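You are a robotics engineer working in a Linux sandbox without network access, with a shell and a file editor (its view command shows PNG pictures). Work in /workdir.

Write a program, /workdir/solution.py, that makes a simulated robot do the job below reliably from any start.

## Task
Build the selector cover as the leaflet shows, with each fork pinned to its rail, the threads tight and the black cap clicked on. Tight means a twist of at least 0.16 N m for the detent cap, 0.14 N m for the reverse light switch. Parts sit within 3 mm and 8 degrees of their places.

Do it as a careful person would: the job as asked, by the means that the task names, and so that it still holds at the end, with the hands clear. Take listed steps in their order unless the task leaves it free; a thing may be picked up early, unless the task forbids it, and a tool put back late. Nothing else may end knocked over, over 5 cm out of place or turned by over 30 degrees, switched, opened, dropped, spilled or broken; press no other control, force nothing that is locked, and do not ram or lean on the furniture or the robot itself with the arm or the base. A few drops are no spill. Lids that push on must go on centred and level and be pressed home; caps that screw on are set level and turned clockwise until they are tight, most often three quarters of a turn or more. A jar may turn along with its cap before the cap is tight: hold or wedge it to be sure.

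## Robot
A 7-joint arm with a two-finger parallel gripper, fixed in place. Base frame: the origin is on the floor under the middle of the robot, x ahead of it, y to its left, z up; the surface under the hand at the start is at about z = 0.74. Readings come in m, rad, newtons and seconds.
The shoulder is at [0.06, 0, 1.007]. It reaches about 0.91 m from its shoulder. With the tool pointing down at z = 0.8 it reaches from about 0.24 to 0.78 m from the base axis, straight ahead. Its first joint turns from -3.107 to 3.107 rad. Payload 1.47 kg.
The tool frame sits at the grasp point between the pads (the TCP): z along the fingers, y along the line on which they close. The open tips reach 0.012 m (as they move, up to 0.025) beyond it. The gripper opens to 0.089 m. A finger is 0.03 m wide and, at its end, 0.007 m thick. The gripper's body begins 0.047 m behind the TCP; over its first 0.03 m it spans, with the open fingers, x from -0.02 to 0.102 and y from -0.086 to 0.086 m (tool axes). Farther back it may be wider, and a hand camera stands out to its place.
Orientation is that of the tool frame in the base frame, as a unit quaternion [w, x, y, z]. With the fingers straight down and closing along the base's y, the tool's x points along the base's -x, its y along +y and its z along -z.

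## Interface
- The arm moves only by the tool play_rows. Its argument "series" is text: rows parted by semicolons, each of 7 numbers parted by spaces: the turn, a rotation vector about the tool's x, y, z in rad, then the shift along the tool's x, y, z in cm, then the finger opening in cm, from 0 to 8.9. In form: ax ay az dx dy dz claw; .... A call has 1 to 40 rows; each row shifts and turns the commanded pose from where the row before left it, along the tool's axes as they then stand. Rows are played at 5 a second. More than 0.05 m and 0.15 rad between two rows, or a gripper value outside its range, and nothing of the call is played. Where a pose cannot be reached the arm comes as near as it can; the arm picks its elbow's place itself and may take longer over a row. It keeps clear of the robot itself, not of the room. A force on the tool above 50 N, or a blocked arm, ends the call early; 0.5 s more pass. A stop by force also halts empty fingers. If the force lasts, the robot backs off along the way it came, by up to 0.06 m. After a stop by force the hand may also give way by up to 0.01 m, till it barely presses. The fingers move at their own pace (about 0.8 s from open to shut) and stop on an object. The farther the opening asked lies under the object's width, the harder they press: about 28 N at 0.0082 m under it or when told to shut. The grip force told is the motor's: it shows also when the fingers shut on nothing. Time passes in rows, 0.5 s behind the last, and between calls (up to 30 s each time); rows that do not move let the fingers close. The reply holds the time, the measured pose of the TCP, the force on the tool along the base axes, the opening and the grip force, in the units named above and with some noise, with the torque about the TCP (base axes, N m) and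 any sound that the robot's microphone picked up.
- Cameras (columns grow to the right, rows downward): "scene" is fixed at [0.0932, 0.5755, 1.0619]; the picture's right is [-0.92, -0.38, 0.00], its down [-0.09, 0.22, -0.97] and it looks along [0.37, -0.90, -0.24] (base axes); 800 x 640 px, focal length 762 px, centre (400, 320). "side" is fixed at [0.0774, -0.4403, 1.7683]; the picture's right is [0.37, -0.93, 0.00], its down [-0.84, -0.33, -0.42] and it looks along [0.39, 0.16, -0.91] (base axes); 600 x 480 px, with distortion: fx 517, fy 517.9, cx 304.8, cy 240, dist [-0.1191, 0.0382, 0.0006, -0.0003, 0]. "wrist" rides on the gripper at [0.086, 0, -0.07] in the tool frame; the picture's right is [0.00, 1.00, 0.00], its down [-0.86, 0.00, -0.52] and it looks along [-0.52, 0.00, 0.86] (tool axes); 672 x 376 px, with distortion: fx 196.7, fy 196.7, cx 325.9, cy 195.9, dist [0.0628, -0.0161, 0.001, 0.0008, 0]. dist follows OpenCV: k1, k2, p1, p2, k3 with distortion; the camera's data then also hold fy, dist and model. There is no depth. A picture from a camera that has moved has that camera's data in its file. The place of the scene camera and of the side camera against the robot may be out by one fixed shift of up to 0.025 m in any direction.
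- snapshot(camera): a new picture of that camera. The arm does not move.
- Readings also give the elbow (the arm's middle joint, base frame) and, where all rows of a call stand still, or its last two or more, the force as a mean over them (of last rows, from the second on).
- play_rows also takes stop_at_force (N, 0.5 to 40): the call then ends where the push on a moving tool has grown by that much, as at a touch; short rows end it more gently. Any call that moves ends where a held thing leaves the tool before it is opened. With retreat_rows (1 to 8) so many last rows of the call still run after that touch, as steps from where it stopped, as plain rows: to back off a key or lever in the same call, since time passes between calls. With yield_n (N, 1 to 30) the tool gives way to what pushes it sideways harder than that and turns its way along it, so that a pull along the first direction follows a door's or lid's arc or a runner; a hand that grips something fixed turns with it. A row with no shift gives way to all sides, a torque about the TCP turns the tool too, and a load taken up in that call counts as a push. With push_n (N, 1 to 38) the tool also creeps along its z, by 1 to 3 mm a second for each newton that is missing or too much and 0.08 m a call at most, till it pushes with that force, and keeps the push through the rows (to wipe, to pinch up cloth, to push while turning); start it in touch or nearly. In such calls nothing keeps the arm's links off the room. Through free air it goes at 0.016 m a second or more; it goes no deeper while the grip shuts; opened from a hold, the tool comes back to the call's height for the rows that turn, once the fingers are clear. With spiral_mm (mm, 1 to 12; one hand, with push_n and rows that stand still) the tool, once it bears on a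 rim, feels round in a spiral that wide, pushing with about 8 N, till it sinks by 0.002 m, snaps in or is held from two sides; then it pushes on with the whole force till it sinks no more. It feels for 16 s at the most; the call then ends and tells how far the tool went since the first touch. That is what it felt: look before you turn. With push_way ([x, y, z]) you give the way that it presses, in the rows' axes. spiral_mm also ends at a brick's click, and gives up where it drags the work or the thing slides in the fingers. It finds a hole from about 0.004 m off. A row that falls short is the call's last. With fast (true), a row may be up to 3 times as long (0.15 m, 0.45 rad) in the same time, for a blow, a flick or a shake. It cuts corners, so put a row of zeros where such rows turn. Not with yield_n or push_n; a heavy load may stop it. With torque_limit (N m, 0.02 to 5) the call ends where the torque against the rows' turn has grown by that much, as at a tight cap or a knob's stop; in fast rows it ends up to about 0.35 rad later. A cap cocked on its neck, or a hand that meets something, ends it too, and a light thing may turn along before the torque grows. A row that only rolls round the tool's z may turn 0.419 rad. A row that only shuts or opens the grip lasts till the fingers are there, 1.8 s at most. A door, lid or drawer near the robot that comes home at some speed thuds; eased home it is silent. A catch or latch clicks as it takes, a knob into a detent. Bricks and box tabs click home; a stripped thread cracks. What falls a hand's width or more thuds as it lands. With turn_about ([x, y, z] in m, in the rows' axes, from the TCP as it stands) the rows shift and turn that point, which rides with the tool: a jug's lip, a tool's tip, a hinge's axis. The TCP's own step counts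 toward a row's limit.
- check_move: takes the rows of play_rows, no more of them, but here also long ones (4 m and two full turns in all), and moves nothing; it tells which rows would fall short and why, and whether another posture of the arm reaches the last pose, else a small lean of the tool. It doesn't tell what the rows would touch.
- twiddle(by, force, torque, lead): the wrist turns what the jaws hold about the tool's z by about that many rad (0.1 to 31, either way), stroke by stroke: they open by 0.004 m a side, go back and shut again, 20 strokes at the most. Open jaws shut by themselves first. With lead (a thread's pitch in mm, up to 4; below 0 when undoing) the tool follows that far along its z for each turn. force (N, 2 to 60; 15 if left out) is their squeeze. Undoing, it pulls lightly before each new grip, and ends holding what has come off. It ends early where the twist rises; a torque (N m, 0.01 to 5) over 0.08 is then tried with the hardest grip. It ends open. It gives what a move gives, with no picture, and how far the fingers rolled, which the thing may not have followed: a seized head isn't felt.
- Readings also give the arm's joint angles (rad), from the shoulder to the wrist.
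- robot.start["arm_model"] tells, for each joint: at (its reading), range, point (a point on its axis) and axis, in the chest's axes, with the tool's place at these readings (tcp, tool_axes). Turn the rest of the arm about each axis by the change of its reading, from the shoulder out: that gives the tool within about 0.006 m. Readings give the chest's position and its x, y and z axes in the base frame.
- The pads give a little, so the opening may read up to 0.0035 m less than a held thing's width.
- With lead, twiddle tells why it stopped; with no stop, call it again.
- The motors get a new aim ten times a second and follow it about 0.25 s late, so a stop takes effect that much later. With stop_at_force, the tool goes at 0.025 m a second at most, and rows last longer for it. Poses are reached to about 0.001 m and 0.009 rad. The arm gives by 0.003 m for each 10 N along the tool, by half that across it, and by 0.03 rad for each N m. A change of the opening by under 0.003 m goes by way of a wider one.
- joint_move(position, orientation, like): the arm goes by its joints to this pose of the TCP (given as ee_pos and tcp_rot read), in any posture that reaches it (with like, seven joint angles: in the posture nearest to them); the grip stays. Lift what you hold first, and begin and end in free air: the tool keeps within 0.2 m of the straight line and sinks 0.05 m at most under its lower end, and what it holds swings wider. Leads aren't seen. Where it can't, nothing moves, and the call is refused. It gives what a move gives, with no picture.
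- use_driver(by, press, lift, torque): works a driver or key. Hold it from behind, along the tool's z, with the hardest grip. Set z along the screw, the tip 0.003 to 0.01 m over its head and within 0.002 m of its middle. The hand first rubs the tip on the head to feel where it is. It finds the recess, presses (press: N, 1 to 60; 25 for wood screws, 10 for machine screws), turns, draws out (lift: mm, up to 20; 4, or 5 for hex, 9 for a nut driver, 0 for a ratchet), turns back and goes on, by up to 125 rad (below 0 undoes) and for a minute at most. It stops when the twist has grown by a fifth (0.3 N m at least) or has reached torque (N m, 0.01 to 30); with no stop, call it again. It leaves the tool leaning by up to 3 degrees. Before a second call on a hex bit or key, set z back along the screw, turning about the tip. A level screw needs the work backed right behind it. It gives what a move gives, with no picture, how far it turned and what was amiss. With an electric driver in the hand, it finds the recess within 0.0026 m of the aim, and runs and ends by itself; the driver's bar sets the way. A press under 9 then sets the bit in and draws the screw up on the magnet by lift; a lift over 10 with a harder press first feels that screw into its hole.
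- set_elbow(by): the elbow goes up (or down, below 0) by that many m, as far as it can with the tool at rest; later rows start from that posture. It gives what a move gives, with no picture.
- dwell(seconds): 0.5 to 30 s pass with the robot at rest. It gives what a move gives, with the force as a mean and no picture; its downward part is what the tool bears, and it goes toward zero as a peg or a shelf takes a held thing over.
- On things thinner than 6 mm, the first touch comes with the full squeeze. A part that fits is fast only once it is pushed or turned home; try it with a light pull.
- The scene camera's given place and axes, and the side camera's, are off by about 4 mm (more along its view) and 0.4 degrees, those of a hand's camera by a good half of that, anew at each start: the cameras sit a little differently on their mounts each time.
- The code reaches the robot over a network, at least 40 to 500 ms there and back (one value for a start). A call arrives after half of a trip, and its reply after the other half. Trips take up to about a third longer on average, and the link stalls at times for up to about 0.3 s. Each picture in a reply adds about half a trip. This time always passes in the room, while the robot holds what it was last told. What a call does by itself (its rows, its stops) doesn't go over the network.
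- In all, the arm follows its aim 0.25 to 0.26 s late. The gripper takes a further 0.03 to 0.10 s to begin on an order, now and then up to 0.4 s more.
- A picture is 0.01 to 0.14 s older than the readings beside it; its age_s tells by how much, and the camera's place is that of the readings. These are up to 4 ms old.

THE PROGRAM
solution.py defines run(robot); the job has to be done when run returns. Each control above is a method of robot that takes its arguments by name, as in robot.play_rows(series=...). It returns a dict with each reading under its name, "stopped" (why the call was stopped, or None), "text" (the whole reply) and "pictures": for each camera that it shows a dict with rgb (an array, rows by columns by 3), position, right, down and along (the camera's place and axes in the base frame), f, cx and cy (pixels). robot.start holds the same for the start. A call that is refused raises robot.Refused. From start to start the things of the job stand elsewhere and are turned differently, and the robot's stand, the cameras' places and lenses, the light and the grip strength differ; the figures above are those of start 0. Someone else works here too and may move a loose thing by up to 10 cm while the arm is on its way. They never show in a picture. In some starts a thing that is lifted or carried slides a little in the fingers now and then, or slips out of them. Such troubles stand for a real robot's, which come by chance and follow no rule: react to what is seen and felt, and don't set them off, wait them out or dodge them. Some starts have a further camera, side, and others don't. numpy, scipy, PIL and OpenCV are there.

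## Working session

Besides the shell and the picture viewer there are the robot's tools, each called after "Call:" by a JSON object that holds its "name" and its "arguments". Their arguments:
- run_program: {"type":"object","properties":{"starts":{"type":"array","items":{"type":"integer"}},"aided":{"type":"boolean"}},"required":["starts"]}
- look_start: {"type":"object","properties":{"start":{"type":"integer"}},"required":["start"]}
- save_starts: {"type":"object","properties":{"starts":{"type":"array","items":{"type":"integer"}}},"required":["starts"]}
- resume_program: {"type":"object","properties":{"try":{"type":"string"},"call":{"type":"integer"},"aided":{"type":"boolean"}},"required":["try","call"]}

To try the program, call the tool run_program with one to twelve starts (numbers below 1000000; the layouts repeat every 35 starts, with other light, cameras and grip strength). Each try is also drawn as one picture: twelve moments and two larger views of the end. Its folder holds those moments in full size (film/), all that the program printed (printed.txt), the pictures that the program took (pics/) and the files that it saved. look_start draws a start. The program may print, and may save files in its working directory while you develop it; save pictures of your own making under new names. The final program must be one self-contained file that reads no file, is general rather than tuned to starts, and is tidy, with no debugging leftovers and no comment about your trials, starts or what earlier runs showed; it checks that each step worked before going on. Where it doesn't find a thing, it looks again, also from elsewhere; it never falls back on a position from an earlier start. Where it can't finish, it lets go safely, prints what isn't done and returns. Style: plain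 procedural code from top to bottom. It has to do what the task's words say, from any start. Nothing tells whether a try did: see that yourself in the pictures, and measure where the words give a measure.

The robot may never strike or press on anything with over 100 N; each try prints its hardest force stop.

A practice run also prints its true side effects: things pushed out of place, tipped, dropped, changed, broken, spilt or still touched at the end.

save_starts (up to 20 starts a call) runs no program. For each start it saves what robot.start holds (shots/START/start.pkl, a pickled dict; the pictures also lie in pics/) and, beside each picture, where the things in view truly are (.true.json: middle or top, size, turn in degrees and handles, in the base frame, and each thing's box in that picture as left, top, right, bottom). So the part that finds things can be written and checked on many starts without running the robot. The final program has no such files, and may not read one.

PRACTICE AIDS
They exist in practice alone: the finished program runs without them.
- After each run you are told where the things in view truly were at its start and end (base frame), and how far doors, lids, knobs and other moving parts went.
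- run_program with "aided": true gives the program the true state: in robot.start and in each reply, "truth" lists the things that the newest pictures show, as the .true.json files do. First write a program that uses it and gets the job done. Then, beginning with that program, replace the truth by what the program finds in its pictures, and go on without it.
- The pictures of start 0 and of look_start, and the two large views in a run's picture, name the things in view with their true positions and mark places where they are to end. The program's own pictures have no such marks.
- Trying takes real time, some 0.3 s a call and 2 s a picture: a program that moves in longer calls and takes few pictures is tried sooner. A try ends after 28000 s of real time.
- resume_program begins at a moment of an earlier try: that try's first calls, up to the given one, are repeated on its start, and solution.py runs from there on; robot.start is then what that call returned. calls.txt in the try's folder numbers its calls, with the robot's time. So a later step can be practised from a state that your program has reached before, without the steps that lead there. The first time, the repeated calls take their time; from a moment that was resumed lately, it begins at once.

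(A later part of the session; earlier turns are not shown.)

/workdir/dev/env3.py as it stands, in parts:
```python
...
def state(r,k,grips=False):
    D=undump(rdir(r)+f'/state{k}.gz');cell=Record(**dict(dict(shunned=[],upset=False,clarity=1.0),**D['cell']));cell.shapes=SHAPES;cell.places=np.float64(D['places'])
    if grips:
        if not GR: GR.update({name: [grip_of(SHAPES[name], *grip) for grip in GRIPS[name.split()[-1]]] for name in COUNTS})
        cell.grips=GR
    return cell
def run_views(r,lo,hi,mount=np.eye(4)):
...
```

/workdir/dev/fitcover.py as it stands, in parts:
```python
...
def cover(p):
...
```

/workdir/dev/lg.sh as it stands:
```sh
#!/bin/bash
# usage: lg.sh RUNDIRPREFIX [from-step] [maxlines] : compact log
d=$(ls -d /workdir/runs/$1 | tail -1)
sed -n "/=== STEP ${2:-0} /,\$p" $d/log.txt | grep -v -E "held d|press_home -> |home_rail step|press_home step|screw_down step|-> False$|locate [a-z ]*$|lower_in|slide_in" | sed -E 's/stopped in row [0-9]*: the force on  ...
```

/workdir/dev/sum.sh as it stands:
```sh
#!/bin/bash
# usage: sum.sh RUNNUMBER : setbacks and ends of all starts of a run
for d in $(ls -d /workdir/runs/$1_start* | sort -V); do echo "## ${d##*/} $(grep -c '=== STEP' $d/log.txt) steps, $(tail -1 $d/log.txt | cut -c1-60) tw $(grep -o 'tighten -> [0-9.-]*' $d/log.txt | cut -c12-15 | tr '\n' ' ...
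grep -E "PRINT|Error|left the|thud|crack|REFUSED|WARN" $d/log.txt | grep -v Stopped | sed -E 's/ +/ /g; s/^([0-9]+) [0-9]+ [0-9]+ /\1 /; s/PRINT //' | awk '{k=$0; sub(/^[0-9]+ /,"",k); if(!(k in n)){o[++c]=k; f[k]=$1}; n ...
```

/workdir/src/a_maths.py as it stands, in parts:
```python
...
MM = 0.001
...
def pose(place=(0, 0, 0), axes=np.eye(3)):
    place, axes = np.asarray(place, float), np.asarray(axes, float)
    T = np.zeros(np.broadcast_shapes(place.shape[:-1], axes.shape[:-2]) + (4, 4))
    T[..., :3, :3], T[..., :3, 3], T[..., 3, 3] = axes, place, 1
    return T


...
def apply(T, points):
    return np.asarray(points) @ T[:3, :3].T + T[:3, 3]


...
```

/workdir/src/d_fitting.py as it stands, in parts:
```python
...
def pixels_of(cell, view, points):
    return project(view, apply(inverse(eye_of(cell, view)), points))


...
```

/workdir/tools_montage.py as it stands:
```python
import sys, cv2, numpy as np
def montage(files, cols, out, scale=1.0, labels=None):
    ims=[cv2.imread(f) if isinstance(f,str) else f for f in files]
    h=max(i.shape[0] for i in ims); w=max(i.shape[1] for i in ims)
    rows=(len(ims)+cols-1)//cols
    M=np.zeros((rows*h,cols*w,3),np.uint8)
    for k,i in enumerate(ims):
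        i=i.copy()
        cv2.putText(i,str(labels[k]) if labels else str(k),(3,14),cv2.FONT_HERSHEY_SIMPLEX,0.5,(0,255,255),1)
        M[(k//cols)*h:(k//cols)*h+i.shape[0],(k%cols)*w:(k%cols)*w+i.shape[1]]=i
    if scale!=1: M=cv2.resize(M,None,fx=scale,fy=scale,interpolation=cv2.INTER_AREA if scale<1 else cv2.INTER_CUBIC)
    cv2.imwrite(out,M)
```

```bash
cd /workdir; bash dev/sum.sh 037 | cut -c1-200; cat tmp/mock1.txt | grep -v SLIP | grep -v "slipped out" | cut -c1-160
```

```text
## 037_start70 15 steps, 1100 1727 103  END mem 302.48 tw 0.24 0.22 0.20 
   327 rail: the rail does not go through its fork 
## 037_start71 15 steps, 918 1374 95  END mem 310.768 tw 0.26 0.25 0.22 
## 037_start75 15 steps, 1143 1687 94  END mem 304.268 tw 0.23 0.22 0.17 
   398 pin: the pin does not go into its seat 
## 037_start77 15 steps, 1131 1775 109  END mem 314.736 tw 0.20 0.22 0.22 
   1068 breather: the hand met something on its way down 
## 037_start78 15 steps, 1048 1790 116  END mem 307.276 tw 0.26 0.22 0.23 
   432 interlock: the interlock is no longer where it was 
## 037_start79 15 steps, 991 1631 101  END mem 309.744 tw 0.22 0.24 0.21 
## 037_start115 6 steps, 1295 1861 164  END mem 320.74 tw 
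   6 REFUSED joint_move it found no way there; nothing moved 
   395 rail: there is no room to turn the rail 
   515 pin: the pin does not go into its seat x5
   549 HEARD ['stopped in row 10: the held thing left the tool; the commanded pose is now the measured one'] 
   549 pin: the pin slipped out of the fingers 
   707 pin: there is no clear way for the arm x3
   1183 pin: the pin is not in line with its seat 
   1295 pin: no pin is in sight 
   1295 CAP no sight 
## 037_start134 3 steps, 403 581 95  END mem 321.068 tw 
   192 HEARD ['stopped in row 16: the held thing left the tool; the commanded pose is now the measured one'] 
   192 rail: the rail slipped out of the fingers 
   216 rail: there is no way to grip the rail x14
## 037_start137 15 steps, 1068 1823 114  END mem 302.26 tw 0.24 0.18 0.23 
## 037_start138 6 steps, 555 794 103  END mem 336.572 tw 
   251 HEARD ['stopped in row 1: the held thing left the tool; the commanded pose is now the measured one'] 
   251 rail: the rail slipped out of the fingers 
   429 pin: the pin is not in line with its seat 
   555 pin: no pin is in sight 
   555 CAP no sight 
## 037_start139 15 steps, 1166 1748 120  END mem 318.116 tw 0.21 0.22 0.22 
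## 037_start165 15 steps, 1167 1812 117  END mem 306.276 tw 0.24 0.25 0.17 
   471 HEARD ['stopped: the held thing left the tool; the commanded pose is now the measured one'] 
   471 plunger: the plunger slipped out of the fingers 
7 FAIL calls 92 t 35 {'survey': 26, 'pick_up': 1, 'dislodge': 6, 'shove_of': 5} 
     Stopped STUCK small fork(t134 r0.69) x1
9 FAIL calls 74 t 7 {'survey': 23, 'pick_up': 1, 'dislodge': 6, 'shove_of': 5} 
     big fork: there is no way to grip the big fork x5 
     Stopped STUCK big fork(t72 r0.55) x1
13 FAIL calls 279 t 51 {'survey': 25, 'pick_up': 12, 'dislodge': 8, 'shove_of': 5} 
     HIT rail ['carry_out', 'bring', 'g', 'pick_up'] x1 
     pin: there is no way to grip the pin x4 
     Stopped STUCK pin(t90 r0.60) x1
15 FAIL calls 82 t 89 {'survey': 26, 'pick_up': 1, 'dislodge': 6, 'shove_of': 5} 
     big fork: there is no way to grip the big fork x3 
     Stopped STUCK big fork(t129 r0.41) x1
22 FAIL calls 109 t 39 {'survey': 27, 'pick_up': 2, 'dislodge': 6, 'shove_of': 5} 
     Stopped STUCK small fork(t134 r0.59) x1
25 FAIL calls 219 t 37 {'survey': 20, 'pick_up': 7, 'dislodge': 7, 'shove_of': 5} 
     pin: there is no way to grip the pin x5 
     Stopped STUCK pin(t90 r0.61) x1
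28 FAIL calls 480 t 173 {'survey': 22, 'pick_up': 17, 'dislodge': 6, 'shove_of': 5} 
     switch: there is no way to grip the switch x5 
     Stopped STUCK switch(t90 r0.62) x1
29 ok calls 549 t 53 {'survey': 25, 'pick_up': 17} 
30 ok calls 557 t 58 {'survey': 22, 'pick_up': 18} 
31 FAIL calls 437 t 71 {'survey': 25, 'pick_up': 19, 'dislodge': 7, 'shove_of': 5} 
     spring: there is no way to grip the spring x5 
     Stopped STUCK spring(t90 r0.51) x1
32 FAIL calls 180 t 19 {'survey': 20, 'pick_up': 6, 'dislodge': 7, 'shove_of': 5} 
     pin: there is no way to grip the pin x5 
     Stopped STUCK pin(t86 r0.56) x1
33 ok calls 554 t 44 {'survey': 27, 'pick_up': 17} 
     COVER [483.33 313.18 740.  ] x1 
34 ok calls 604 t 67 {'survey': 26, 'pick_up': 21, 'dislodge': 1} 
     NOROUTE [-0.02  0.54  0.83 -0.   -1.05 -0.  ] [-0.36  0.55  0.86 -0.42 -0.32  2.22] ['lower_in', 'line_up'] x1 
     spring: there is no clear way for the arm x1 
0 ok calls 585 t 60 {'survey': 22, 'pick_up': 20, 'dislodge': 1} 
1 ok calls 539 t 56 {'survey': 22, 'pick_up': 17, 'dislodge': 2}
2 ok calls 522 t 53 {'survey': 21, 'pick_up': 18} 
     OOR [ 0.5   0.71  0.9  -0.   -0.   -2.67] [ 0.5   1.14  0.    0.47 -0.    1.53  2.67] ['<module>', 'run'] x1
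3 ok calls 571 t 49 {'survey': 22, 'pick_up': 18} 
4 ok calls 521 t 55 {'survey': 20, 'pick_up': 17, 'dislodge': 1} 
5 ok calls 536 t 52 {'survey': 20, 'pick_up': 17} 
6 ok calls 577 t 61 {'survey': 26, 'pick_up': 18, 'dislodge': 1} 
```

```bash
cd /workdir && bash dev/lg.sh 037_start134 2 70 | cut -c1-210
```

```text
162 256 44 === STEP 2 rail
162 256 44 clear_corridor [459 328 780.] tilt 0
174 272 46 locate -> <rail [694 -6 763.] tilt 0 m0.58>
174 272 47 next_move -> <plan c0.6 lift 0.0 hold [-23 -0 21.57] r[127.09 127.09 -0.43]>
174 272 47 pick_up
177 280 48 STOP force F [0.0, -0.9, -0.1] left 2.0
178 282 48 shut_on -> w 11.7 f 19 F [1.3, 0.3, 2.9]
192 299 48 HEARD ['stopped in row 16: the held thing left the tool; the commanded pose is now the measured one']
192 302 48 PRINT rail: the rail slipped out of the fingers
192 302 48 recover
204 316 54 clear_corridor [459 328 780.] tilt 0
216 335 56 dislodge <rail [378 246 770.] tilt 175 m0.64>
216 335 57 PRINT rail: there is no way to grip the rail
216 335 57 recover
218 340 57 clear_corridor [459 328 780.] tilt 0
230 353 59 dislodge <rail [378 246 770.] tilt 175 m0.68>
230 353 59 PRINT rail: there is no way to grip the rail
230 353 59 recover
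232 356 59 clear_corridor [459 328 780.] tilt 0
246 374 62 dislodge <rail [378 246 770.] tilt 175 m0.62>
246 374 63 PRINT rail: there is no way to grip the rail
246 374 63 recover
248 378 63 clear_corridor [459 328 780.] tilt 0
260 392 64 dislodge <rail [378 246 770.] tilt 175 m0.68>
260 392 65 PRINT rail: there is no way to grip the rail
260 392 65 recover
262 395 65 clear_corridor [459 328 780.] tilt 0
274 412 67 dislodge <rail [379 246 770.] tilt 175 m0.60>
274 412 67 PRINT rail: there is no way to grip the rail
274 412 67 recover
276 415 67 clear_corridor [459 328 780.] tilt 0
288 428 69 dislodge <rail [379 246 770.] tilt 175 m0.68>
288 428 70 PRINT rail: there is no way to grip the rail
288 428 70 recover
290 432 70 clear_corridor [459 328 780.] tilt 0
302 446 73 dislodge <rail [378 246 770.] tilt 175 m0.62>
302 446 73 PRINT rail: there is no way to grip the rail
302 446 73 recover
304 450 74 clear_corridor [459 328 780.] tilt 0
316 464 75 dislodge <rail [378 246 770.] tilt 175 m0.66>
316 464 76 PRINT rail: there is no way to grip the rail
316 464 76 recover
318 468 76 clear_corridor [459 328 780.] tilt 0
330 484 79 dislodge <rail [379 246 770.] tilt 175 m0.59>
330 484 79 PRINT rail: there is no way to grip the rail
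330 484 79 recover
332 488 79 clear_corridor [459 328 780.] tilt 0
344 502 82 dislodge <rail [378 245 770.] tilt 175 m0.65>
344 502 83 PRINT rail: there is no way to grip the rail
344 502 83 recover
346 507 83 clear_corridor [459 328 780.] tilt 0
358 521 87 dislodge <rail [378 246 770.] tilt 175 m0.66>
358 521 87 PRINT rail: there is no way to grip the rail
358 521 87 recover
360 526 87 clear_corridor [459 328 780.] tilt 0
372 539 89 dislodge <rail [378 246 770.] tilt 175 m0.67>
372 539 89 PRINT rail: there is no way to grip the rail
372 539 89 recover
374 542 89 clear_corridor [459 328 780.] tilt 0
386 558 92 dislodge <rail [379 246 770.] tilt 175 m0.65>
386 558 93 PRINT rail: there is no way to grip the rail
386 558 93 recover
388 562 93 clear_corridor [459 328 780.] tilt 0
400 576 95 dislodge <rail [379 246 770.] tilt 175 m0.63>
400 576 95 PRINT rail: there is no way to grip the rail
400 576 95 PRINT Stopped: the rail could not be fitted Not done: rail, rail, pin, pin, interlock, plunger, plunger, spring, spring, cap, cap
400 576 95 recover
403 581 95 END mem 321.068
```

```bash
cd /workdir && cat dev/p.py; python dev/p.py 037_134:193 037_134:197z 037_134:213z 037_134:216z; cat dev/env3.py
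```

```text
# p.py run_start:call[z] ... : snapshots (z = zoom on the middle)
import sys,glob,cv2,numpy as np
sys.path.insert(0,'/workdir')
from tools_montage import montage
def pic(r,c):
    run='/workdir/runs/'+r.replace('_','_start')
    snaps=[int(l.split()[0]) for l in open(run+'/calls.txt') if 'snapshot' in l]
    fs=sorted(glob.glob(run+'/pics/*wrist.png'),key=lambda f:int(f.split('/')[-1].split('_')[0]))[-len(snaps):]
    snaps=snaps[-len(fs):]
    k=max(i for i,x in enumerate(snaps) if x<=c);return cv2.imread(fs[k]),snaps[k]
if __name__=='__main__':
    ims=[];lab=[]
    for a in sys.argv[1:]:
        if ':' in a: r,a=a.split(':')
        im,k=pic(r,int(a.rstrip('z')))
        ims.append(cv2.resize(im[120:270,192:460],(538,301),interpolation=cv2.INTER_CUBIC) if a.endswith('z') else cv2.resize(im,(538,301),interpolation=cv2.INTER_AREA));lab.append('%s:%d'%(r,k))
    montage(ims,3,'/workdir/tmp/a.png',labels=lab)
exec(open('/workdir/dev/env2.py').read())
import gzip
GR={}
def undump(name,shapes=SHAPES):
    class Un(pickle.Unpickler):
        def persistent_load(s,n): return shapes[n]
    return Un(gzip.open(name)).load()
def rdir(r): return '/workdir/runs/'+r.replace('_','_start')
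def state(r,k,grips=False):
    D=undump(rdir(r)+f'/state{k}.gz');cell=Record(**dict(dict(shunned=[],upset=False,clarity=1.0),**D['cell']));cell.shapes=SHAPES;cell.places=np.float64(D['places'])
    if grips:
        if not GR: GR.update({name: [grip_of(SHAPES[name], *grip) for grip in GRIPS[name.split()[-1]]] for name in COUNTS})
        cell.grips=GR
    return cell
def run_views(r,lo,hi,mount=np.eye(4)):
    run=rdir(r);L=pickle.load(open(run+'/looks.pkl','rb'))
    snaps=[int(l.split()[0]) for l in open(run+'/calls.txt') if 'snapshot' in l]
    fs=sorted(glob.glob(run+'/pics/*wrist.png'),key=lambda f:int(f.split('/')[-1].split('_')[0]))[-len(snaps):]
    V=[]
    for c,f,(p,w,t) in zip(snaps,fs,L):
        if lo<=c<=hi:
            p=dict(p);p['rgb']=cv2.imread(f)[:,:,::-1];v=view_of(p,w,mount);v.call=c;V.append(v)
    return V
```

View /workdir/tmp/a.png

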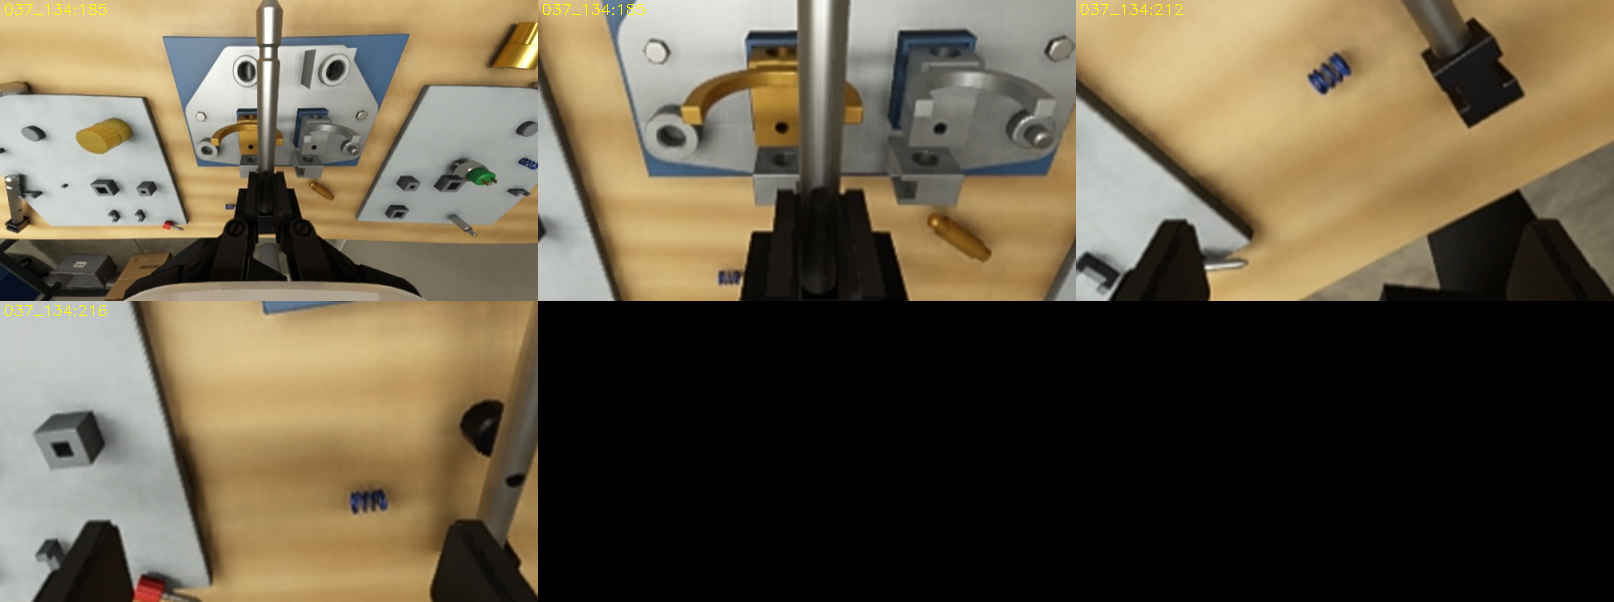

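```bash
cd /workdir && bash dev/lg.sh 037_start138 3 90 | cut -c1-200
```

```text
230 352 57 === STEP 3 rail
230 352 57 clear_corridor [526 379 780.] tilt 0
242 366 57 locate -> <rail [683 -108 749.] tilt 1 m0.53>
242 366 58 next_move -> <plan c2.7 lift 0.0 hold [17.39 -0 26.23] r[-119.47 119.65 -16.43]>
242 366 58 pick_up
249 378 58 shut_on -> w 11.6 f 18 F [0.3, 0.6, -0.5]
251 380 58 HEARD ['stopped in row 1: the held thing left the tool; the commanded pose is now the measured one']
251 381 58 PRINT rail: the rail slipped out of the fingers
251 381 58 recover
263 396 62 clear_corridor [526 379 780.] tilt 0
281 421 62 locate -> <rail [684 -102 749.] tilt 2 m0.55>
281 421 63 next_move -> <plan c2.7 lift 0.0 hold [17.39 -0 26.23] r[-119.74 120.18 -17.49]>
281 421 63 pick_up
285 429 63 shut_on -> w 11.4 f 19 F [0.0, -0.6, -0.5]
298 456 64 feel -> False tool [33.93 -85.36 62.7 ] F [-0.33 -0.74 -3.8 ]
304 462 64 inspect -> [0.6 -46.24 -0.4 ] r[0.7 -0.02 0.28]
304 462 64 poke <rail [565 404 780.] tilt 1 m0.55> [586.45 416.95 775.29] [-854.42 -519.58 0 ] 0.0462 7
310 472 64 STOP force F [1.8, 0.7, 0.0] left 52.6
310 472 64 feel -> True tool [33.76 -146.08 60.7 ] F [-0.34 -1.9 0 ]
311 476 64 F [0.7, 0.1, -0.3]
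311 476 64 SPIRAL [34.12 -131.44 61.5 ] ['the tool went since the first touch: [-0.0128, -0.0072, 0.0001]'] stopped in row 3: it sank and be
312 481 64 F [1.6, 0.4, -0.7]
312 481 64 SPIRAL [35.39 -101.43 61.6 ] ['the tool went since the first touch: [-0.026, -0.0145, -0.0008]'] stopped in row 3: it sank and be
314 483 64 poke -> 0
320 489 65 cover moved [-0.4 0.52 -0 ] r[-0 0 -0.03]
320 489 65 inspect -> [0.26 0.18 0.42] r[-0.31 -0.59 -0.18]
320 489 65 home_rail -> True
320 489 65 === STEP 4 pin
328 500 65 locate -> <pin [561 7 755.] tilt 87 m0.61>
328 500 69 next_move -> <plan c6.5 lift 1.2 hold [11.72 -0 42.31] r[-106.73 -96.17 44.21]>
328 500 69 pick_up
335 513 69 shut_on -> w 12.9 f 17 F [0.5, 0.0, 0.2]
336 514 69 set_down <plan c6.5 lift 1.2 hold [11.72 -0 42.31] r[-106.73 -96.17 44.21]>
346 529 69 STOP force F [0.9, -0.4, 0.3] left 15.1
346 529 69 feel -> True tool [170.05 154.7 63 ] F [-0.81 -0.56 0.3 ]
349 533 69 wiggle -> True n3 [[170.3, 154.5, 58.1, -2.4, 0.3, 0.4]]
350 536 69 feel -> False tool [170.96 154.85 48.7 ] F [0.55 0.13 -1.8 ]
361 548 69 locate -> <pin [291 378 749.] tilt 4 m0.60>
361 548 70 next_move -> <plan c0.2 lift 0.0 hold [0 0 49.39] r[94.22 153.37 0 ]>
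361 548 70 pick_up
368 560 70 shut_on -> w 12.6 f 17 F [-0.1, 0.4, -0.3]
378 580 71 feel -> False tool [-33.89 -21 77.6 ] F [-1.15 0.81 2.5 ]
386 588 71 inspect -> [-0.53 0.1 0.63] r[1.05 0.68 143.52]
386 588 71 === STEP 5 pin
392 595 72 locate -> <pin [294 501 753.] tilt 85 m0.64>
392 595 75 next_move -> <plan c5.0 lift 7.8 hold [5.65 -0 46.96] r[-101.04 -117.56 27.07]>
392 595 75 pick_up
397 607 75 STOP force F [-0.5, -0.5, -0.2] left 1.3
398 608 75 shut_on -> w 12.5 f 19 F [1.1, -0.3, 0.2]
405 620 75 cover moved [-0.59 -0.34 -0 ] r[0 -0 -0.02]
411 629 75 feel -> False tool [33.39 -41.2 80.8 ] F [-0.3 -0.87 2.2 ]
421 640 75 cover moved [0.76 0.52 -0 ] r[-0 -0 -0.01]
429 648 79 PRINT pin: the pin is not in line with its seat
429 648 79 recover
431 652 79 survey 0.4000
493 719 90 survey -> missing ['pin'] leads 28 mem 333
493 719 90 survey 0.8000
555 794 103 survey -> missing ['pin'] leads 22 mem 336
555 794 103 PRINT pin: no pin is in sight
555 794 103 PRINT CAP no sight
555 794 103 END mem 336.572
```

```bash
cd /workdir && bash dev/lg.sh 037_start115 3 105 | cut -c1-180
```

```text
260 398 54 === STEP 3 rail
260 398 54 clear_corridor [373 393 780.] tilt 0
272 413 56 dislodge <pin [308 339 740.] tilt 0 m0.63>
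272 413 59 pick_up
276 424 60 shut_on -> w 12.7 f 19 F [-0.1, 0.0, 0.0]
277 426 60 set_down <plan c0.0 lift 0.0 hold [-0 -0 47.39] r[145.32 -106.21 -0 ]>
286 439 60 STOP force F [0.0, 0.1, -0.3] left 2.8
286 439 60 feel -> True tool [167.72 -79.5 57.3 ] F [-0.07 0.07 -0.3 ]
296 452 60 dislodge <plunger [342 375 740.] tilt 0 m0.64>
296 452 64 pick_up
300 463 64 shut_on -> w 11.9 f 22 F [0.6, 0.2, -1.5]
301 465 64 set_down <plan c0.0 lift 0.0 hold [0 -0 41.07] r[178.25 25.05 0 ]>
311 480 64 STOP force F [-0.2, -0.8, 0.5] left 0.9
311 480 64 feel -> True tool [228.11 -79.21 51.1 ] F [0.42 -0.71 0.5 ]
321 491 65 locate -> <rail [359 213 750.] tilt 90 m0.58>
321 491 66 next_move -> <plan c0.5 lift 0.0 hold [-39 0 18.07] r[-69.42 -69.42 -69.19]>
321 491 66 pick_up
324 498 66 STOP force F [-0.5, -0.2, 0.3] left 1.4
325 500 66 shut_on -> w 11.5 f 21 F [-0.5, -0.3, -0.4]
337 524 66 feel -> False tool [34.11 -81.87 58.6 ] F [0.14 -0.14 -2.4 ]
345 533 67 inspect -> [0.08 -57.67 -3.07] r[2.07 90.24 1.39]
367 564 68 cover moved [-0.16 0.51 0 ] r[-0 -0 0.09]
367 564 68 inspect -> [-1.27 -58.24 -1.52] r[1.39 45.34 -1.17]
380 584 69 cover moved [0.11 -0.76 0 ] r[0 -0 -0.1]
380 584 69 inspect -> [1.03 -57.6 -1.96] r[2.03 -0.88 0.79]
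380 584 69 poke <rail [332 351 778.] tilt 2 m0.58> [315.18 333.53 773.16] [707.32 706.89 0 ] 0.0576 7
386 594 69 STOP force F [0.4, 0.1, -0.1] left 64.1
386 594 69 feel -> True tool [35.56 -159.24 57 ] F [0.21 0.35 -0.1 ]
387 602 69 F [-0.8, -0.3, 0.7]
387 602 69 SPIRAL [34.13 -101.96 56.2 ] ['the tool went since the first touch: [0.0257, 0.0283, 0.0008]'] stopped in row 3: it sank and bear
389 604 69 poke -> 0.0002
395 611 70 inspect -> [-0.24 0.26 -0.18] r[-0.01 88.88 -0.27]
395 611 70 PRINT rail: there is no room to turn the rail
395 611 70 recover
401 619 71 inspect -> [-0.25 0 -0.7 ] r[-0.36 179.31 0.65]
401 619 71 home_rail -> True
401 619 71 === STEP 4 pin
407 626 75 locate -> <pin [455 286 749.] tilt 1 m0.62>
407 626 76 next_move -> <plan c0.2 lift 0.0 hold [0 0 49.39] r[95.04 152.86 0 ]>
407 626 76 pick_up
414 638 76 shut_on -> w 12.9 f 21 F [0.7, 0.3, 0.6]
423 655 76 STOP force F [-0.4, -0.4, 0.6] left 3.3
423 655 76 feel -> True tool [-34.55 -20.19 78.9 ] F [0 -0.57 0.6 ]
431 664 77 inspect -> [0.4 0.28 0.01] r[0.15 -0.99 -13.7 ]
431 664 77 === STEP 5 pin
437 670 77 locate -> <pin [186 554 749.] tilt 0 m0.62>
437 670 78 next_move -> <plan c0.2 lift 0.0 hold [0 0 49.39] r[148.3 102.01 0 ]>
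437 670 78 pick_up
444 678 78 shut_on -> w 12.9 f 22 F [-0.1, -0.2, 0.1]
452 691 79 STOP force F [0.3, -0.4, 0.4] left 17.0
452 691 79 feel -> True tool [33.93 -20.43 94.2 ] F [0.5 -0.07 0.4 ]
467 712 79 wiggle -> False n15 [[35.4, -21.3, 94.3, -0.4, 1.4, 2.7]]
476 723 79 STOP force F [-1.0, -0.2, 0.2] left 17.8
476 723 79 feel -> True tool [33.98 -20.71 94.5 ] F [-0.57 -0.85 0.2 ]
491 744 79 wiggle -> False n15 [[35.4, -21.6, 94.1, -1.2, 2.5, 3.2]]
500 756 79 STOP force F [0.4, -0.1, 0.7] left 17.5
500 756 79 feel -> True tool [33.96 -20.77 94.4 ] F [0.35 0.21 0.7 ]
515 777 79 wiggle -> False n15 [[35.1, -21.5, 94.3, -0.7, 1.7, 2.3]]
515 777 79 PRINT pin: the pin does not go into its seat
515 777 79 recover
516 778 80 put_aside
516 778 80 set_down <plan c0.0 lift 0.0 hold [-0.37 -0.03 49.28] r[-148.29 -102 -0.02]>
528 795 80 STOP force F [1.2, 0.5, 0.4] left 1.7
528 795 80 feel -> True tool [-211.88 -80.17 58.5 ] F [0.49 1.2 0.4 ]
538 806 81 locate -> <pin [186 553 750.] tilt 0 m0.53>
538 806 82 next_move -> <plan c0.6 lift 0.0 hold [-0 -0 49.39] r[122.13 -132.23 0 ]>
538 806 82 pick_up
544 819 82 shut_on -> w 12.8 f 23 F [0.0, 0.8, 0.6]
549 824 82 HEARD ['stopped in row 10: the held thing left the tool; the commanded pose is now the measured one']
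549 826 82 PRINT pin: the pin slipped out of the fingers
549 826 82 recover
561 839 83 recover -> [349.7 467.1 760 ]
561 839 83 survey 0.4000
615 898 93 survey -> missing ['plunger'] leads 28 mem 316
621 916 95 locate -> <pin [266 572 746.] tilt 90 m0.72>
621 916 98 next_move -> <plan c7.5 lift 11.0 hold [20.37 -0 37.74] r[-80.53 -97.41 46.49]>
621 916 98 pick_up
624 929 98 STOP force F [0.3, 0.6, 0.4] left 0.9
625 930 98 shut_on -> w 12.5 f 20 F [1.0, -0.1, -0.2]
633 940 99 cover moved [-0.12 -0.55 0 ] r[0 -0 0.21]
636 948 99 STOP force F [-0.3, -0.4, 0.4] left 4.6
636 948 99 feel -> True tool [34.92 -43.55 81.1 ] F [0.07 -0.5 0.4 ]
651 968 99 wiggle -> False n15 [[34.8, -43.1, 81.0, 0.3, -0.6, 3.1]]
663 982 99 STOP force F [0.6, -0.1, 0.3] left 4.4
663 982 99 feel -> True tool [34.93 -43.47 80.9 ] F [0.5 0.35 0.3 ]
678 1003 99 wiggle -> False n15 [[34.4, -43.5, 81.0, 1.1, -0.1, 1.8]]
689 1016 99 STOP force F [-0.4, 0.2, 1.5] left 3.8
689 1016 99 feel -> True tool [34.38 -43.72 80.9 ] F [-0.42 -0.14 1.5 ]
704 1037 99 wiggle -> False n15 [[34.0, -44.2, 80.7, 0.1, -0.6, 2.1]]
704 1037 99 PRINT pin: the pin does not go into its seat
704 1037 99 recover
705 1038 99 put_aside
705 1038 100 set_down <plan c0.4 lift 0.0 hold [19.67 -0.05 37.97] r[-80.51 -97.34 46.48]>
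707 1041 100 NOROUTE [0.9 0.52 0.86 -0.07 -1.04 3.07] [0.62 0.56 0.83 -0.44 0.27 -2.12]
707 1041 100 PRINT pin: there is no clear way for the arm
707 1041 100 recover
708 1042 100 put_aside
708 1042 101 set_down <plan c0.4 lift 0.0 hold [19.67 -0.05 37.97] r[-80.51 -97.34 46.48]>
708 1042 101 NOROUTE [0.9 0.52 0.86 -0.07 -1.04 3.07] [1.1 0.39 0.83 0.46 -0.24 1.09]
708 1042 101 PRINT pin: there is no clear way for the arm
708 1042 101 recover
709 1043 101 put_aside
709 1043 102 set_down <plan c0.4 lift 0.0 hold [19.67 -0.05 37.97] r[-80.51 -97.34 46.48]>
719 1059 102 STOP force F [-0.2, 0.1, 1.0] left 4.3
719 1059 102 feel -> True tool [217.35 -10.08 40.1 ] F [-0.21 -0.07 1 ]
```

```bash
cd /workdir && python dev/p.py 037_115:321z 037_115:345z 037_115:367z 037_115:380z 037_115:393z 037_115:395z 037_115:399z 037_115:401z 037_115:431z; cp tmp/a.png tmp/b.png; python dev/p.py 037_138:392z 037_138:403z 037_138:405z 037_138:415z 037_138:417z 037_138:421z 037_138:425z 037_138:427z 037_138:429z; grep held runs/037_start138/log.txt | tail -3; grep held runs/037_start115/log.txt | sed -n 6,8p
```

```text
340 522 69   held d [ 0. -0.  0.] sw -0.0 ev 29 alt +5 (1, 7) TRUE [-0.6  0.7 -0.9] tilt 3 vs 0
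373 569 71   held d [-0.  0.  0.] sw 0.0 ev 9 alt +4 (2.5,) TRUE [ 0.8 -0.2 -1. ] tilt 1 vs 0
405 620 75   held d [-0.2 -0.  -0.2] sw 0.0 ev 2 alt +2 (1, -7) TRUE [-2.6  0.  -7.7] tilt 30 vs 1
281 429 60     held d [0.1 0.  0.1] sw -0.0 ev 38 alt +3 (2.5,) TRUE [ 0.7 -0.2 -0.6] tilt 0 vs 0
305 469 64     held d [-0.1  0.  -0. ] sw -0.1 ev 32 alt +4 (2.5,) TRUE [-0.  -0.1 -0.2] tilt 1 vs 0
332 508 66   held d [-0.2  0.   0.4] sw -0.0 ev 89 alt -29 (2.5,) TRUE [0.2 0.4 0.3] tilt 90 vs 90
```

View /workdir/tmp/b.png

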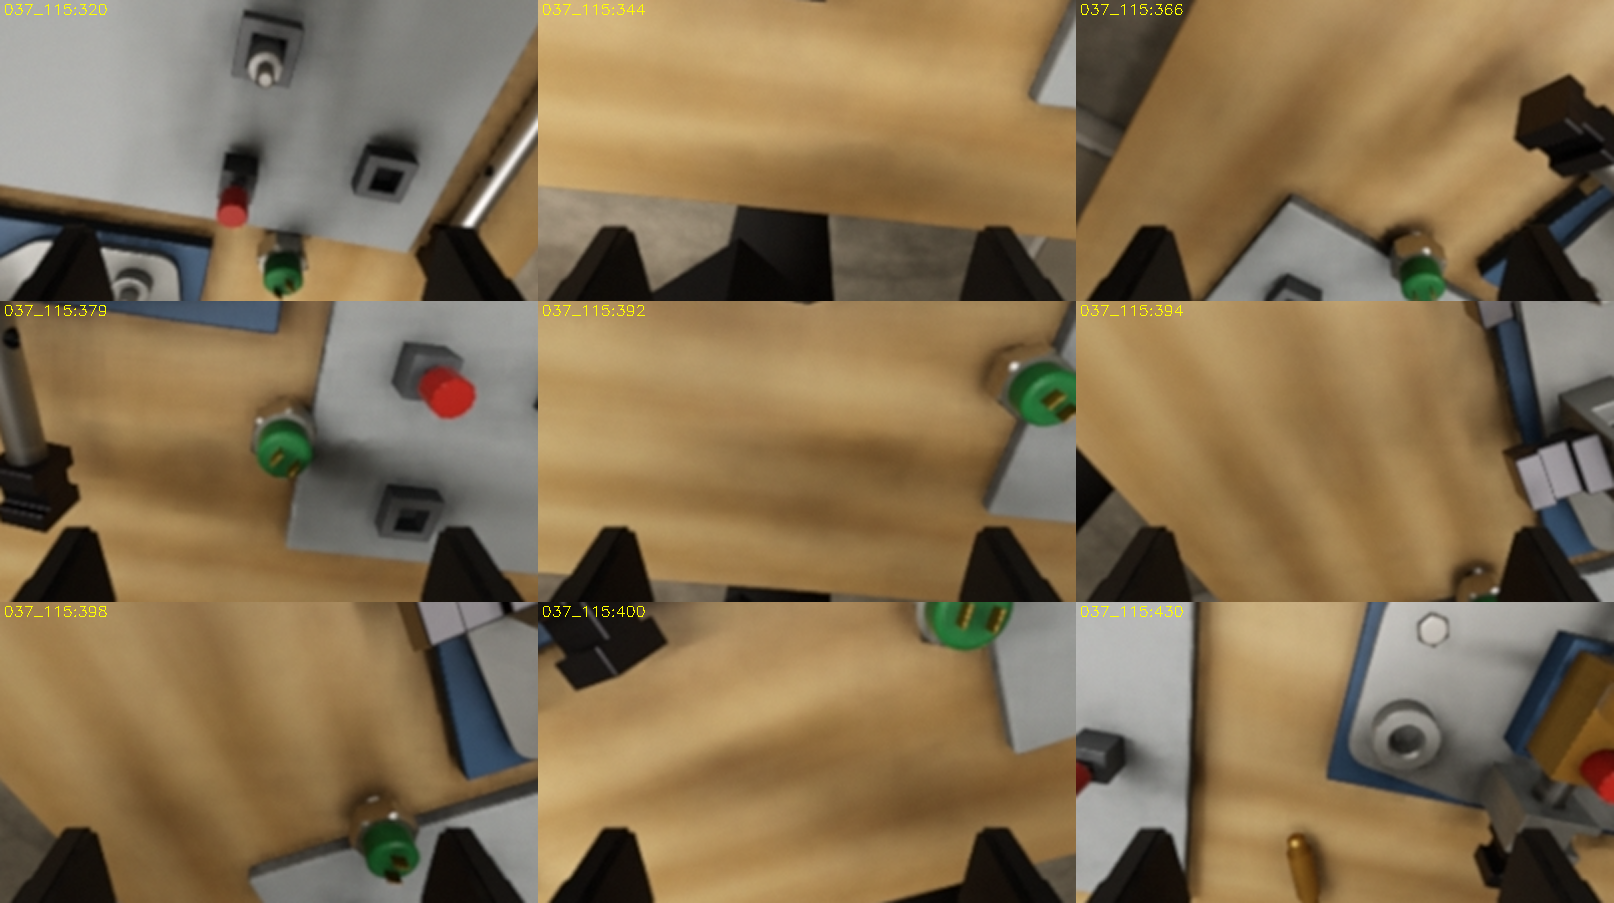

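View /workdir/tmp/a.png

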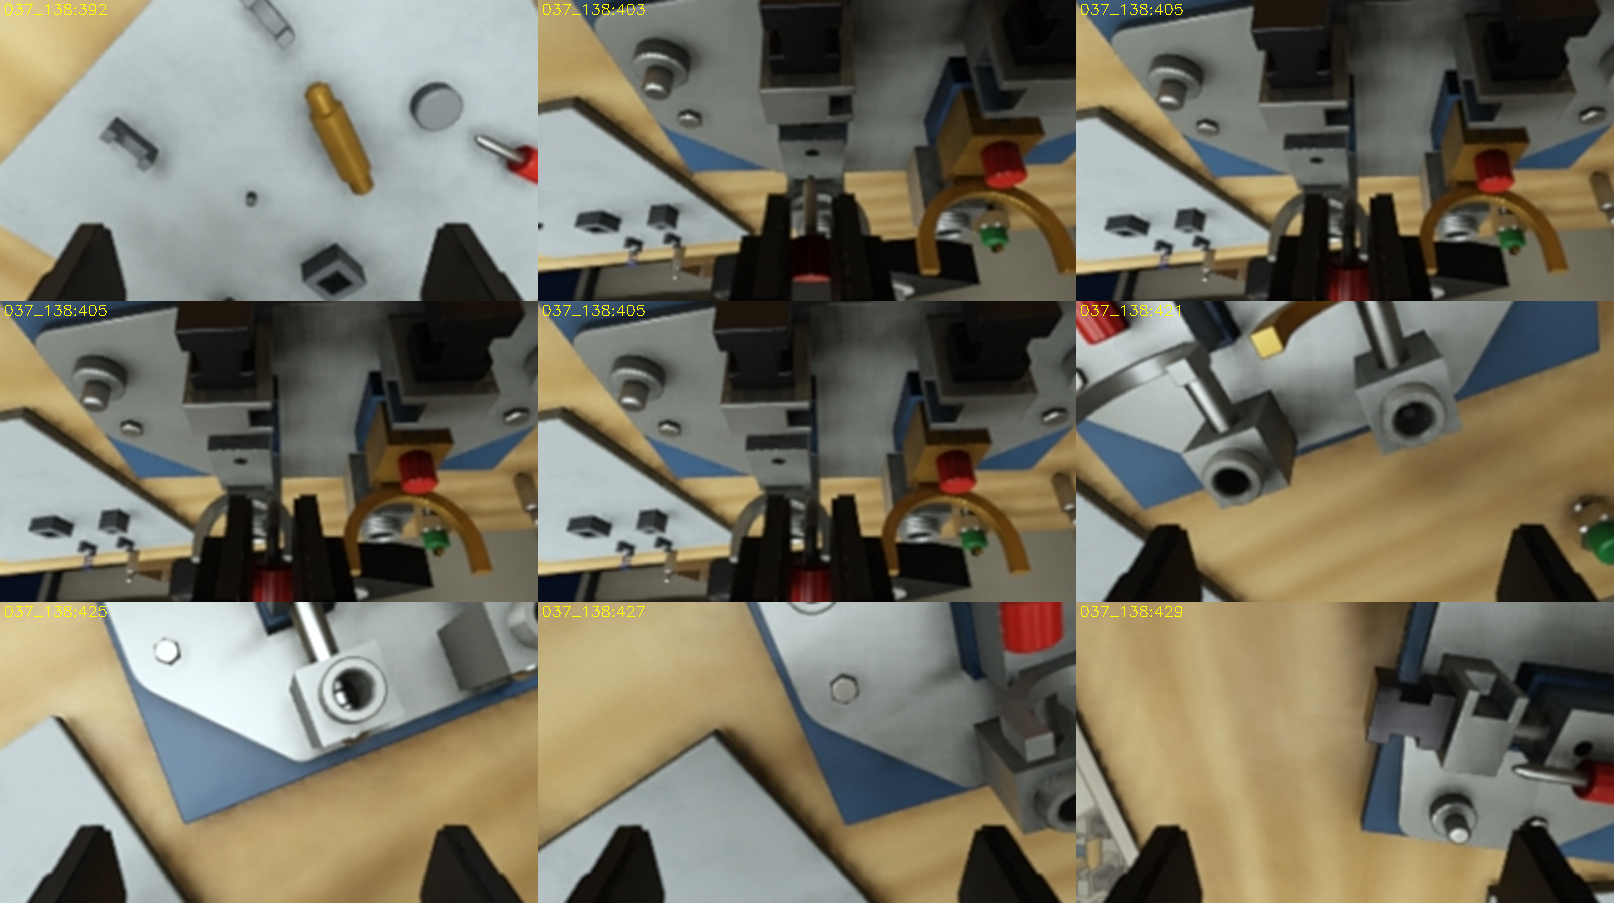

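```bash
cd /workdir && cat > tmp/q.py <<'E'
exec(open('/workdir/dev/env3.py').read())
sys.path.insert(0,'/workdir')
from tools_montage import montage
c=state('037_115',4);seat=c.cover.pose@pose(np.array([34,-62,40])*MM)
V=run_views('037_115',375,402,c.mount);ims=[];lab=[]
for v in V:
    pt=apply(seat,(-0.012-0.057*(v.call<385))*Y);u,w=pixels_of(c,v,pt[None])[0]
    im=cv2.getRectSubPix(np.ascontiguousarray(v.rgb[:,:,::-1]),(90,70),(float(u),float(w)));im=np.uint8(255*(im/255.)**0.6);ims.append(cv2.resize(im,None,fx=5,fy=5,interpolation=cv2.INTER_CUBIC));lab.append(str(v.call))
montage(ims,3,'/workdir/tmp/a.png',labels=lab)
E
python tmp/q.py; grep -n "def rail" -A16 src/c_shapes.py; cat src/d_fitting.py
```

```text
57:def rail_pieces():
58-    """Origin on the axis where the head ends; the shaft runs along +y, the pin hole along z."""
59-    return [rod(6, (0, 108.5), 'steel', along=1), rod(5, (108.5, 115.5), 'steel', along=1),
60-            lathe([(6, 115.5), (6, 127), (3.2, 130)], 'steel', along=1), bore(2.5, (-5.7, 5.7), (0, 41)),
61-            box((-9.8, 9.8), (-7.8, 0), (-8.7, 8.7), 'black'), box((-6, 6), (-17, -7.8), (-8.7, 8.7), 'black'),
62-            box((-9.8, 9.8), (-24.8, -17), (-8.7, 8.7), 'black')]
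63-
64-
65-def round_pieces():
66-    """The turned parts by name; each stands on its origin, with its axis along z."""
67-    return {
68-        'pin': [lathe([(0.8, 0), (2.3, 4.4), (2.3, 23.5)], 'steel'), rod(6.3, (23.5, 35), 'red')],
69-        'plunger': [lathe([(1.1, 0), (5.9, 4.9), (5.9, 28)], 'steel'), rod(2.9, (28, 38), 'steel')],
70-        'spring': [rod(5.2, (0.5, 15.5), 'navy')],
71-        'cap': [rod(14.3, (0, 18.5), 'gold'), rod(13.9, (18.5, 38), 'gold'), bore(11.3, (0, 18))],
72-        'breather': [lathe([(9.7, 0), (9.7, 12.9), (8.5, 14.1)], 'black'), bore(5.7, (0, 10))],
73-        'interlock': [lathe([(5, 9.8), (7, 11), (7, 43), (5, 44.2)], 'gold'),


# ---------------------------------------------------------------- fitting shapes to pictures

CAMERA = pose([0.0856, 0, -0.0704], axes_from([-0.5171, 0, 0.8559], Y))


def view_of(picture, opening, mount=np.eye(4)):
    """A hand camera picture with its lens, its stated pose and the pixels that the hand leaves free."""
    right, along = np.array(picture['right']), np.array(picture['along'])
    view = Record(rgb=np.ascontiguousarray(picture['rgb']), dist=picture.get('dist', np.zeros(5)),
                  stated=pose(picture['position'], axes_from(along, right)), opening=opening,
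                  focal=np.array([picture['f'], picture.get('fy', picture['f'])]),
                  centre=np.array([picture['cx'], picture['cy']]))
    view.tool = view.stated @ inverse(CAMERA)
    view.free = np.ones(view.rgb.shape[:2], np.uint8)
    for piece in hand_pieces(opening)[:-1]:
        draw(view, view.free, apply(inverse(CAMERA @ mount), piece.corners), 0)
    return view


def draw(view, canvas, corners, value):
    """Fills the outline of a convex piece whose corners are given in the camera's frame."""
    if len(corners) < 20:
        corners = np.linspace(corners[:, None], corners[None], 9).reshape(-1, 3)
    ahead = corners[corners[:, 2] > 0.015]
    if len(ahead):
        cv2.fillConvexPoly(canvas, cv2.convexHull(project(view, ahead).round().astype(np.int32)), value)


def project(view, points):
    """Pixels of points that are given in the camera's frame."""
    k1, k2, p1, p2 = view.dist[:4]
    depth = np.maximum(points[..., 2], 0.005)
    x, y = points[..., 0] / depth, points[..., 1] / depth
    r2 = np.minimum(x * x + y * y, 4.0)
    gain = 1 + r2 * (k1 + k2 * r2) + 2 * (p1 * y + p2 * x) * (r2 < 4)
    return np.stack([x * gain + p2 * r2, y * gain + p1 * r2], -1) * view.focal + view.centre


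def eye_of(cell, view):
    return view.stated @ cell.mount


def pixels_of(cell, view, points):
    return project(view, apply(inverse(eye_of(cell, view)), points))


def sample(image, pixels, smooth=True):
    """Values of an image at any array of pixels; zero outside of it."""
    flat = np.float32(pixels).reshape(-1, 2)
    grid = np.resize(flat, (len(flat) // 512 + 1, 512, 2))
    values = cv2.remap(image, grid, None, cv2.INTER_LINEAR if smooth else cv2.INTER_NEAREST)
    return values.reshape((-1,) + image.shape[2:])[:len(flat)].reshape(pixels.shape[:-1] + image.shape[2:])


def in_sight(cell, view, points, things):
    """Which points are in the picture, with neither the hand nor one of the things in front."""
    clear = sample(view.free, pixels_of(cell, view, points), False) > 0
    eye = eye_of(cell, view)[:3, 3]
    ways, lengths = unit(points - eye), np.linalg.norm(points - eye, axis=1)
    for thing in things:
        offset = middle_of(thing) - eye
        along = np.minimum(ways @ offset, lengths)
        near = clear & (offset @ offset - 2 * along * (ways @ offset) + along ** 2 < thing.shape.radius ** 2)
        if near.any():
            back = inverse(thing.pose)
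            clear[near] = ~hidden_by(thing.shape, apply(back, points[near]), apply(back, eye))
    return clear


def facing_edges(shape, eye):
    """Edge samples that are turned toward an eye given in the shape's frame."""
    front = np.einsum('ik,ijk->ij', eye - shape.edges[:, 0], shape.edges[:, 2:]) > 0
    return np.flatnonzero(np.where(shape.smooth, front[:, 0] != front[:, 1], front.any(1)))


def seen_edges(cell, view, thing, others):
    index = facing_edges(thing.shape, apply(inverse(thing.pose), eye_of(cell, view)[:3, 3]))
    return index[in_sight(cell, view, apply(thing.pose, thing.shape.edges[index, 0]), [thing, *others])]


def match_edges(cell, view, thing, index, reach):
    """Searches across each edge sample for the nearest step in colour, up to `reach` pixels."""
    eye = eye_of(cell, view)
    points = apply(thing.pose, thing.shape.edges[index, 0])
    stretch = thing.shape.edges[index, 1] @ thing.pose[:3, :3].T
    across = unit(np.cross(points - eye[:3, 3], stretch))
    here, aside, ahead = pixels_of(cell, view, np.stack([points, points + across * 1e-4, points + stretch]))
    normal = unit((ahead - here)[:, ::-1] * [1, -1])
    scale = np.sum((aside - here) * normal, 1) / 1e-4
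    steps = np.arange(-reach - 1, reach + 1.1, 0.5)
    line = here[:, None] + steps[:, None] * normal[:, None]
    beside = 0.7 * unit(ahead - here)[:, None]
    colours = sum(np.float32(sample(view.rgb, line + k * beside)) for k in (-1, 0, 1)) / 3
    slope = np.linalg.norm(colours[:, 2:] - colours[:, :-2], axis=2) / np.sqrt(colours[:, 1:-1].mean(2) + 20)
    before, peak, after = slope[:, :-2], slope[:, 1:-1], slope[:, 2:]
    merit = ((peak >= before) & (peak > after)) * np.sqrt(peak) * np.exp(-(steps[2:-2] / reach) ** 2)
    best = (np.arange(len(index)), merit.argmax(1))
    fine = 0.25 * (after[best] - before[best]) / np.maximum(2 * peak[best] - before[best] - after[best], 1e-6)
    strength = np.where(merit[best] > 0, peak[best] ** 2 / (peak[best] ** 2 + 1), 0)
    return Record(points=points, across=across * scale[:, None], eye=eye, strength=strength,
                  off=steps[2:-2][best[1]] + np.clip(fine, -0.25, 0.25),
                  length=np.minimum(np.linalg.norm(ahead - here, axis=1), 3))


def nudged(T, step, about):
    return shifted(turned(T, step[3:], about), step[:3])


def fit(cell, views, thing, play, others=(), reaches=(5, 3, 2, 1.5), mount_play=None):
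    """Moves a thing until its edges lie on those in the views; returns the share that does, as a sharp camera would show it.

    `play` is the 6 x 6 covariance of its pose (shift, then turn about its middle, in base axes).
    With `mount_play` the camera's seat on the hand is corrected along with it.
    """
    size = 6 if mount_play is None else 12
    prior = np.zeros((size, size))
    prior[:6, :6] = np.linalg.inv(play)
    if mount_play is not None:
        prior[6:, 6:] = np.linalg.inv(mount_play)
    moved, support = np.zeros(size), 0.0
    for stage, reach in enumerate(reaches):
        if stage % 2 == 0:
            seen = [(view, seen_edges(cell, view, thing, others)) for view in views]
        found = [match_edges(cell, view, thing, index, reach) for view, index in seen if len(index)]
        if not found:
            return 0.0
        middle = apply(thing.pose, thing.shape.middle)
        J = np.vstack([np.hstack([m.across, np.cross(m.points - middle, m.across), -m.across @ m.eye[:3, :3],
                                  np.cross(m.across, m.points - m.eye[:3, 3]) @ m.eye[:3, :3]])[:, :size] for m in found])
        off, strength, length = (np.concatenate([getattr(m, k) for m in found]) for k in ('off', 'strength', 'length'))
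        step = np.zeros(size)
        for width in np.array([0.7, 0.45, 0.3, 0.3]) * reach:
            weight = 0.2 * strength * length / (1 + ((off - J @ step) / width) ** 2) ** 2
            information = prior + J.T @ (J * weight[:, None])
            step = np.linalg.solve(information, J.T @ (weight * off) - prior @ moved)
        moved += step
        thing.pose = nudged(thing.pose, step[:6], middle)
        if mount_play is not None:
            cell.mount = cell.mount @ pose(step[6:9], turn(step[9:]))
        support = np.sum(length * strength * np.exp(-(off - J @ step) ** 2)) / length.sum() / cell.clarity
        thing.doubt, thing.outline = np.linalg.inv(information)[:6, :6], length.sum()
    return support


def spread(shift, tilt=0.0, yaw=None, lift=None):
    """Covariance of a pose from its likely errors in millimetres and degrees."""
    errors = [shift * MM, shift * MM, (shift if lift is None else lift) * MM,
              tilt * DEG, tilt * DEG, (tilt if yaw is None else yaw) * DEG]
    return np.diag(np.square(errors) + 1e-12)
```

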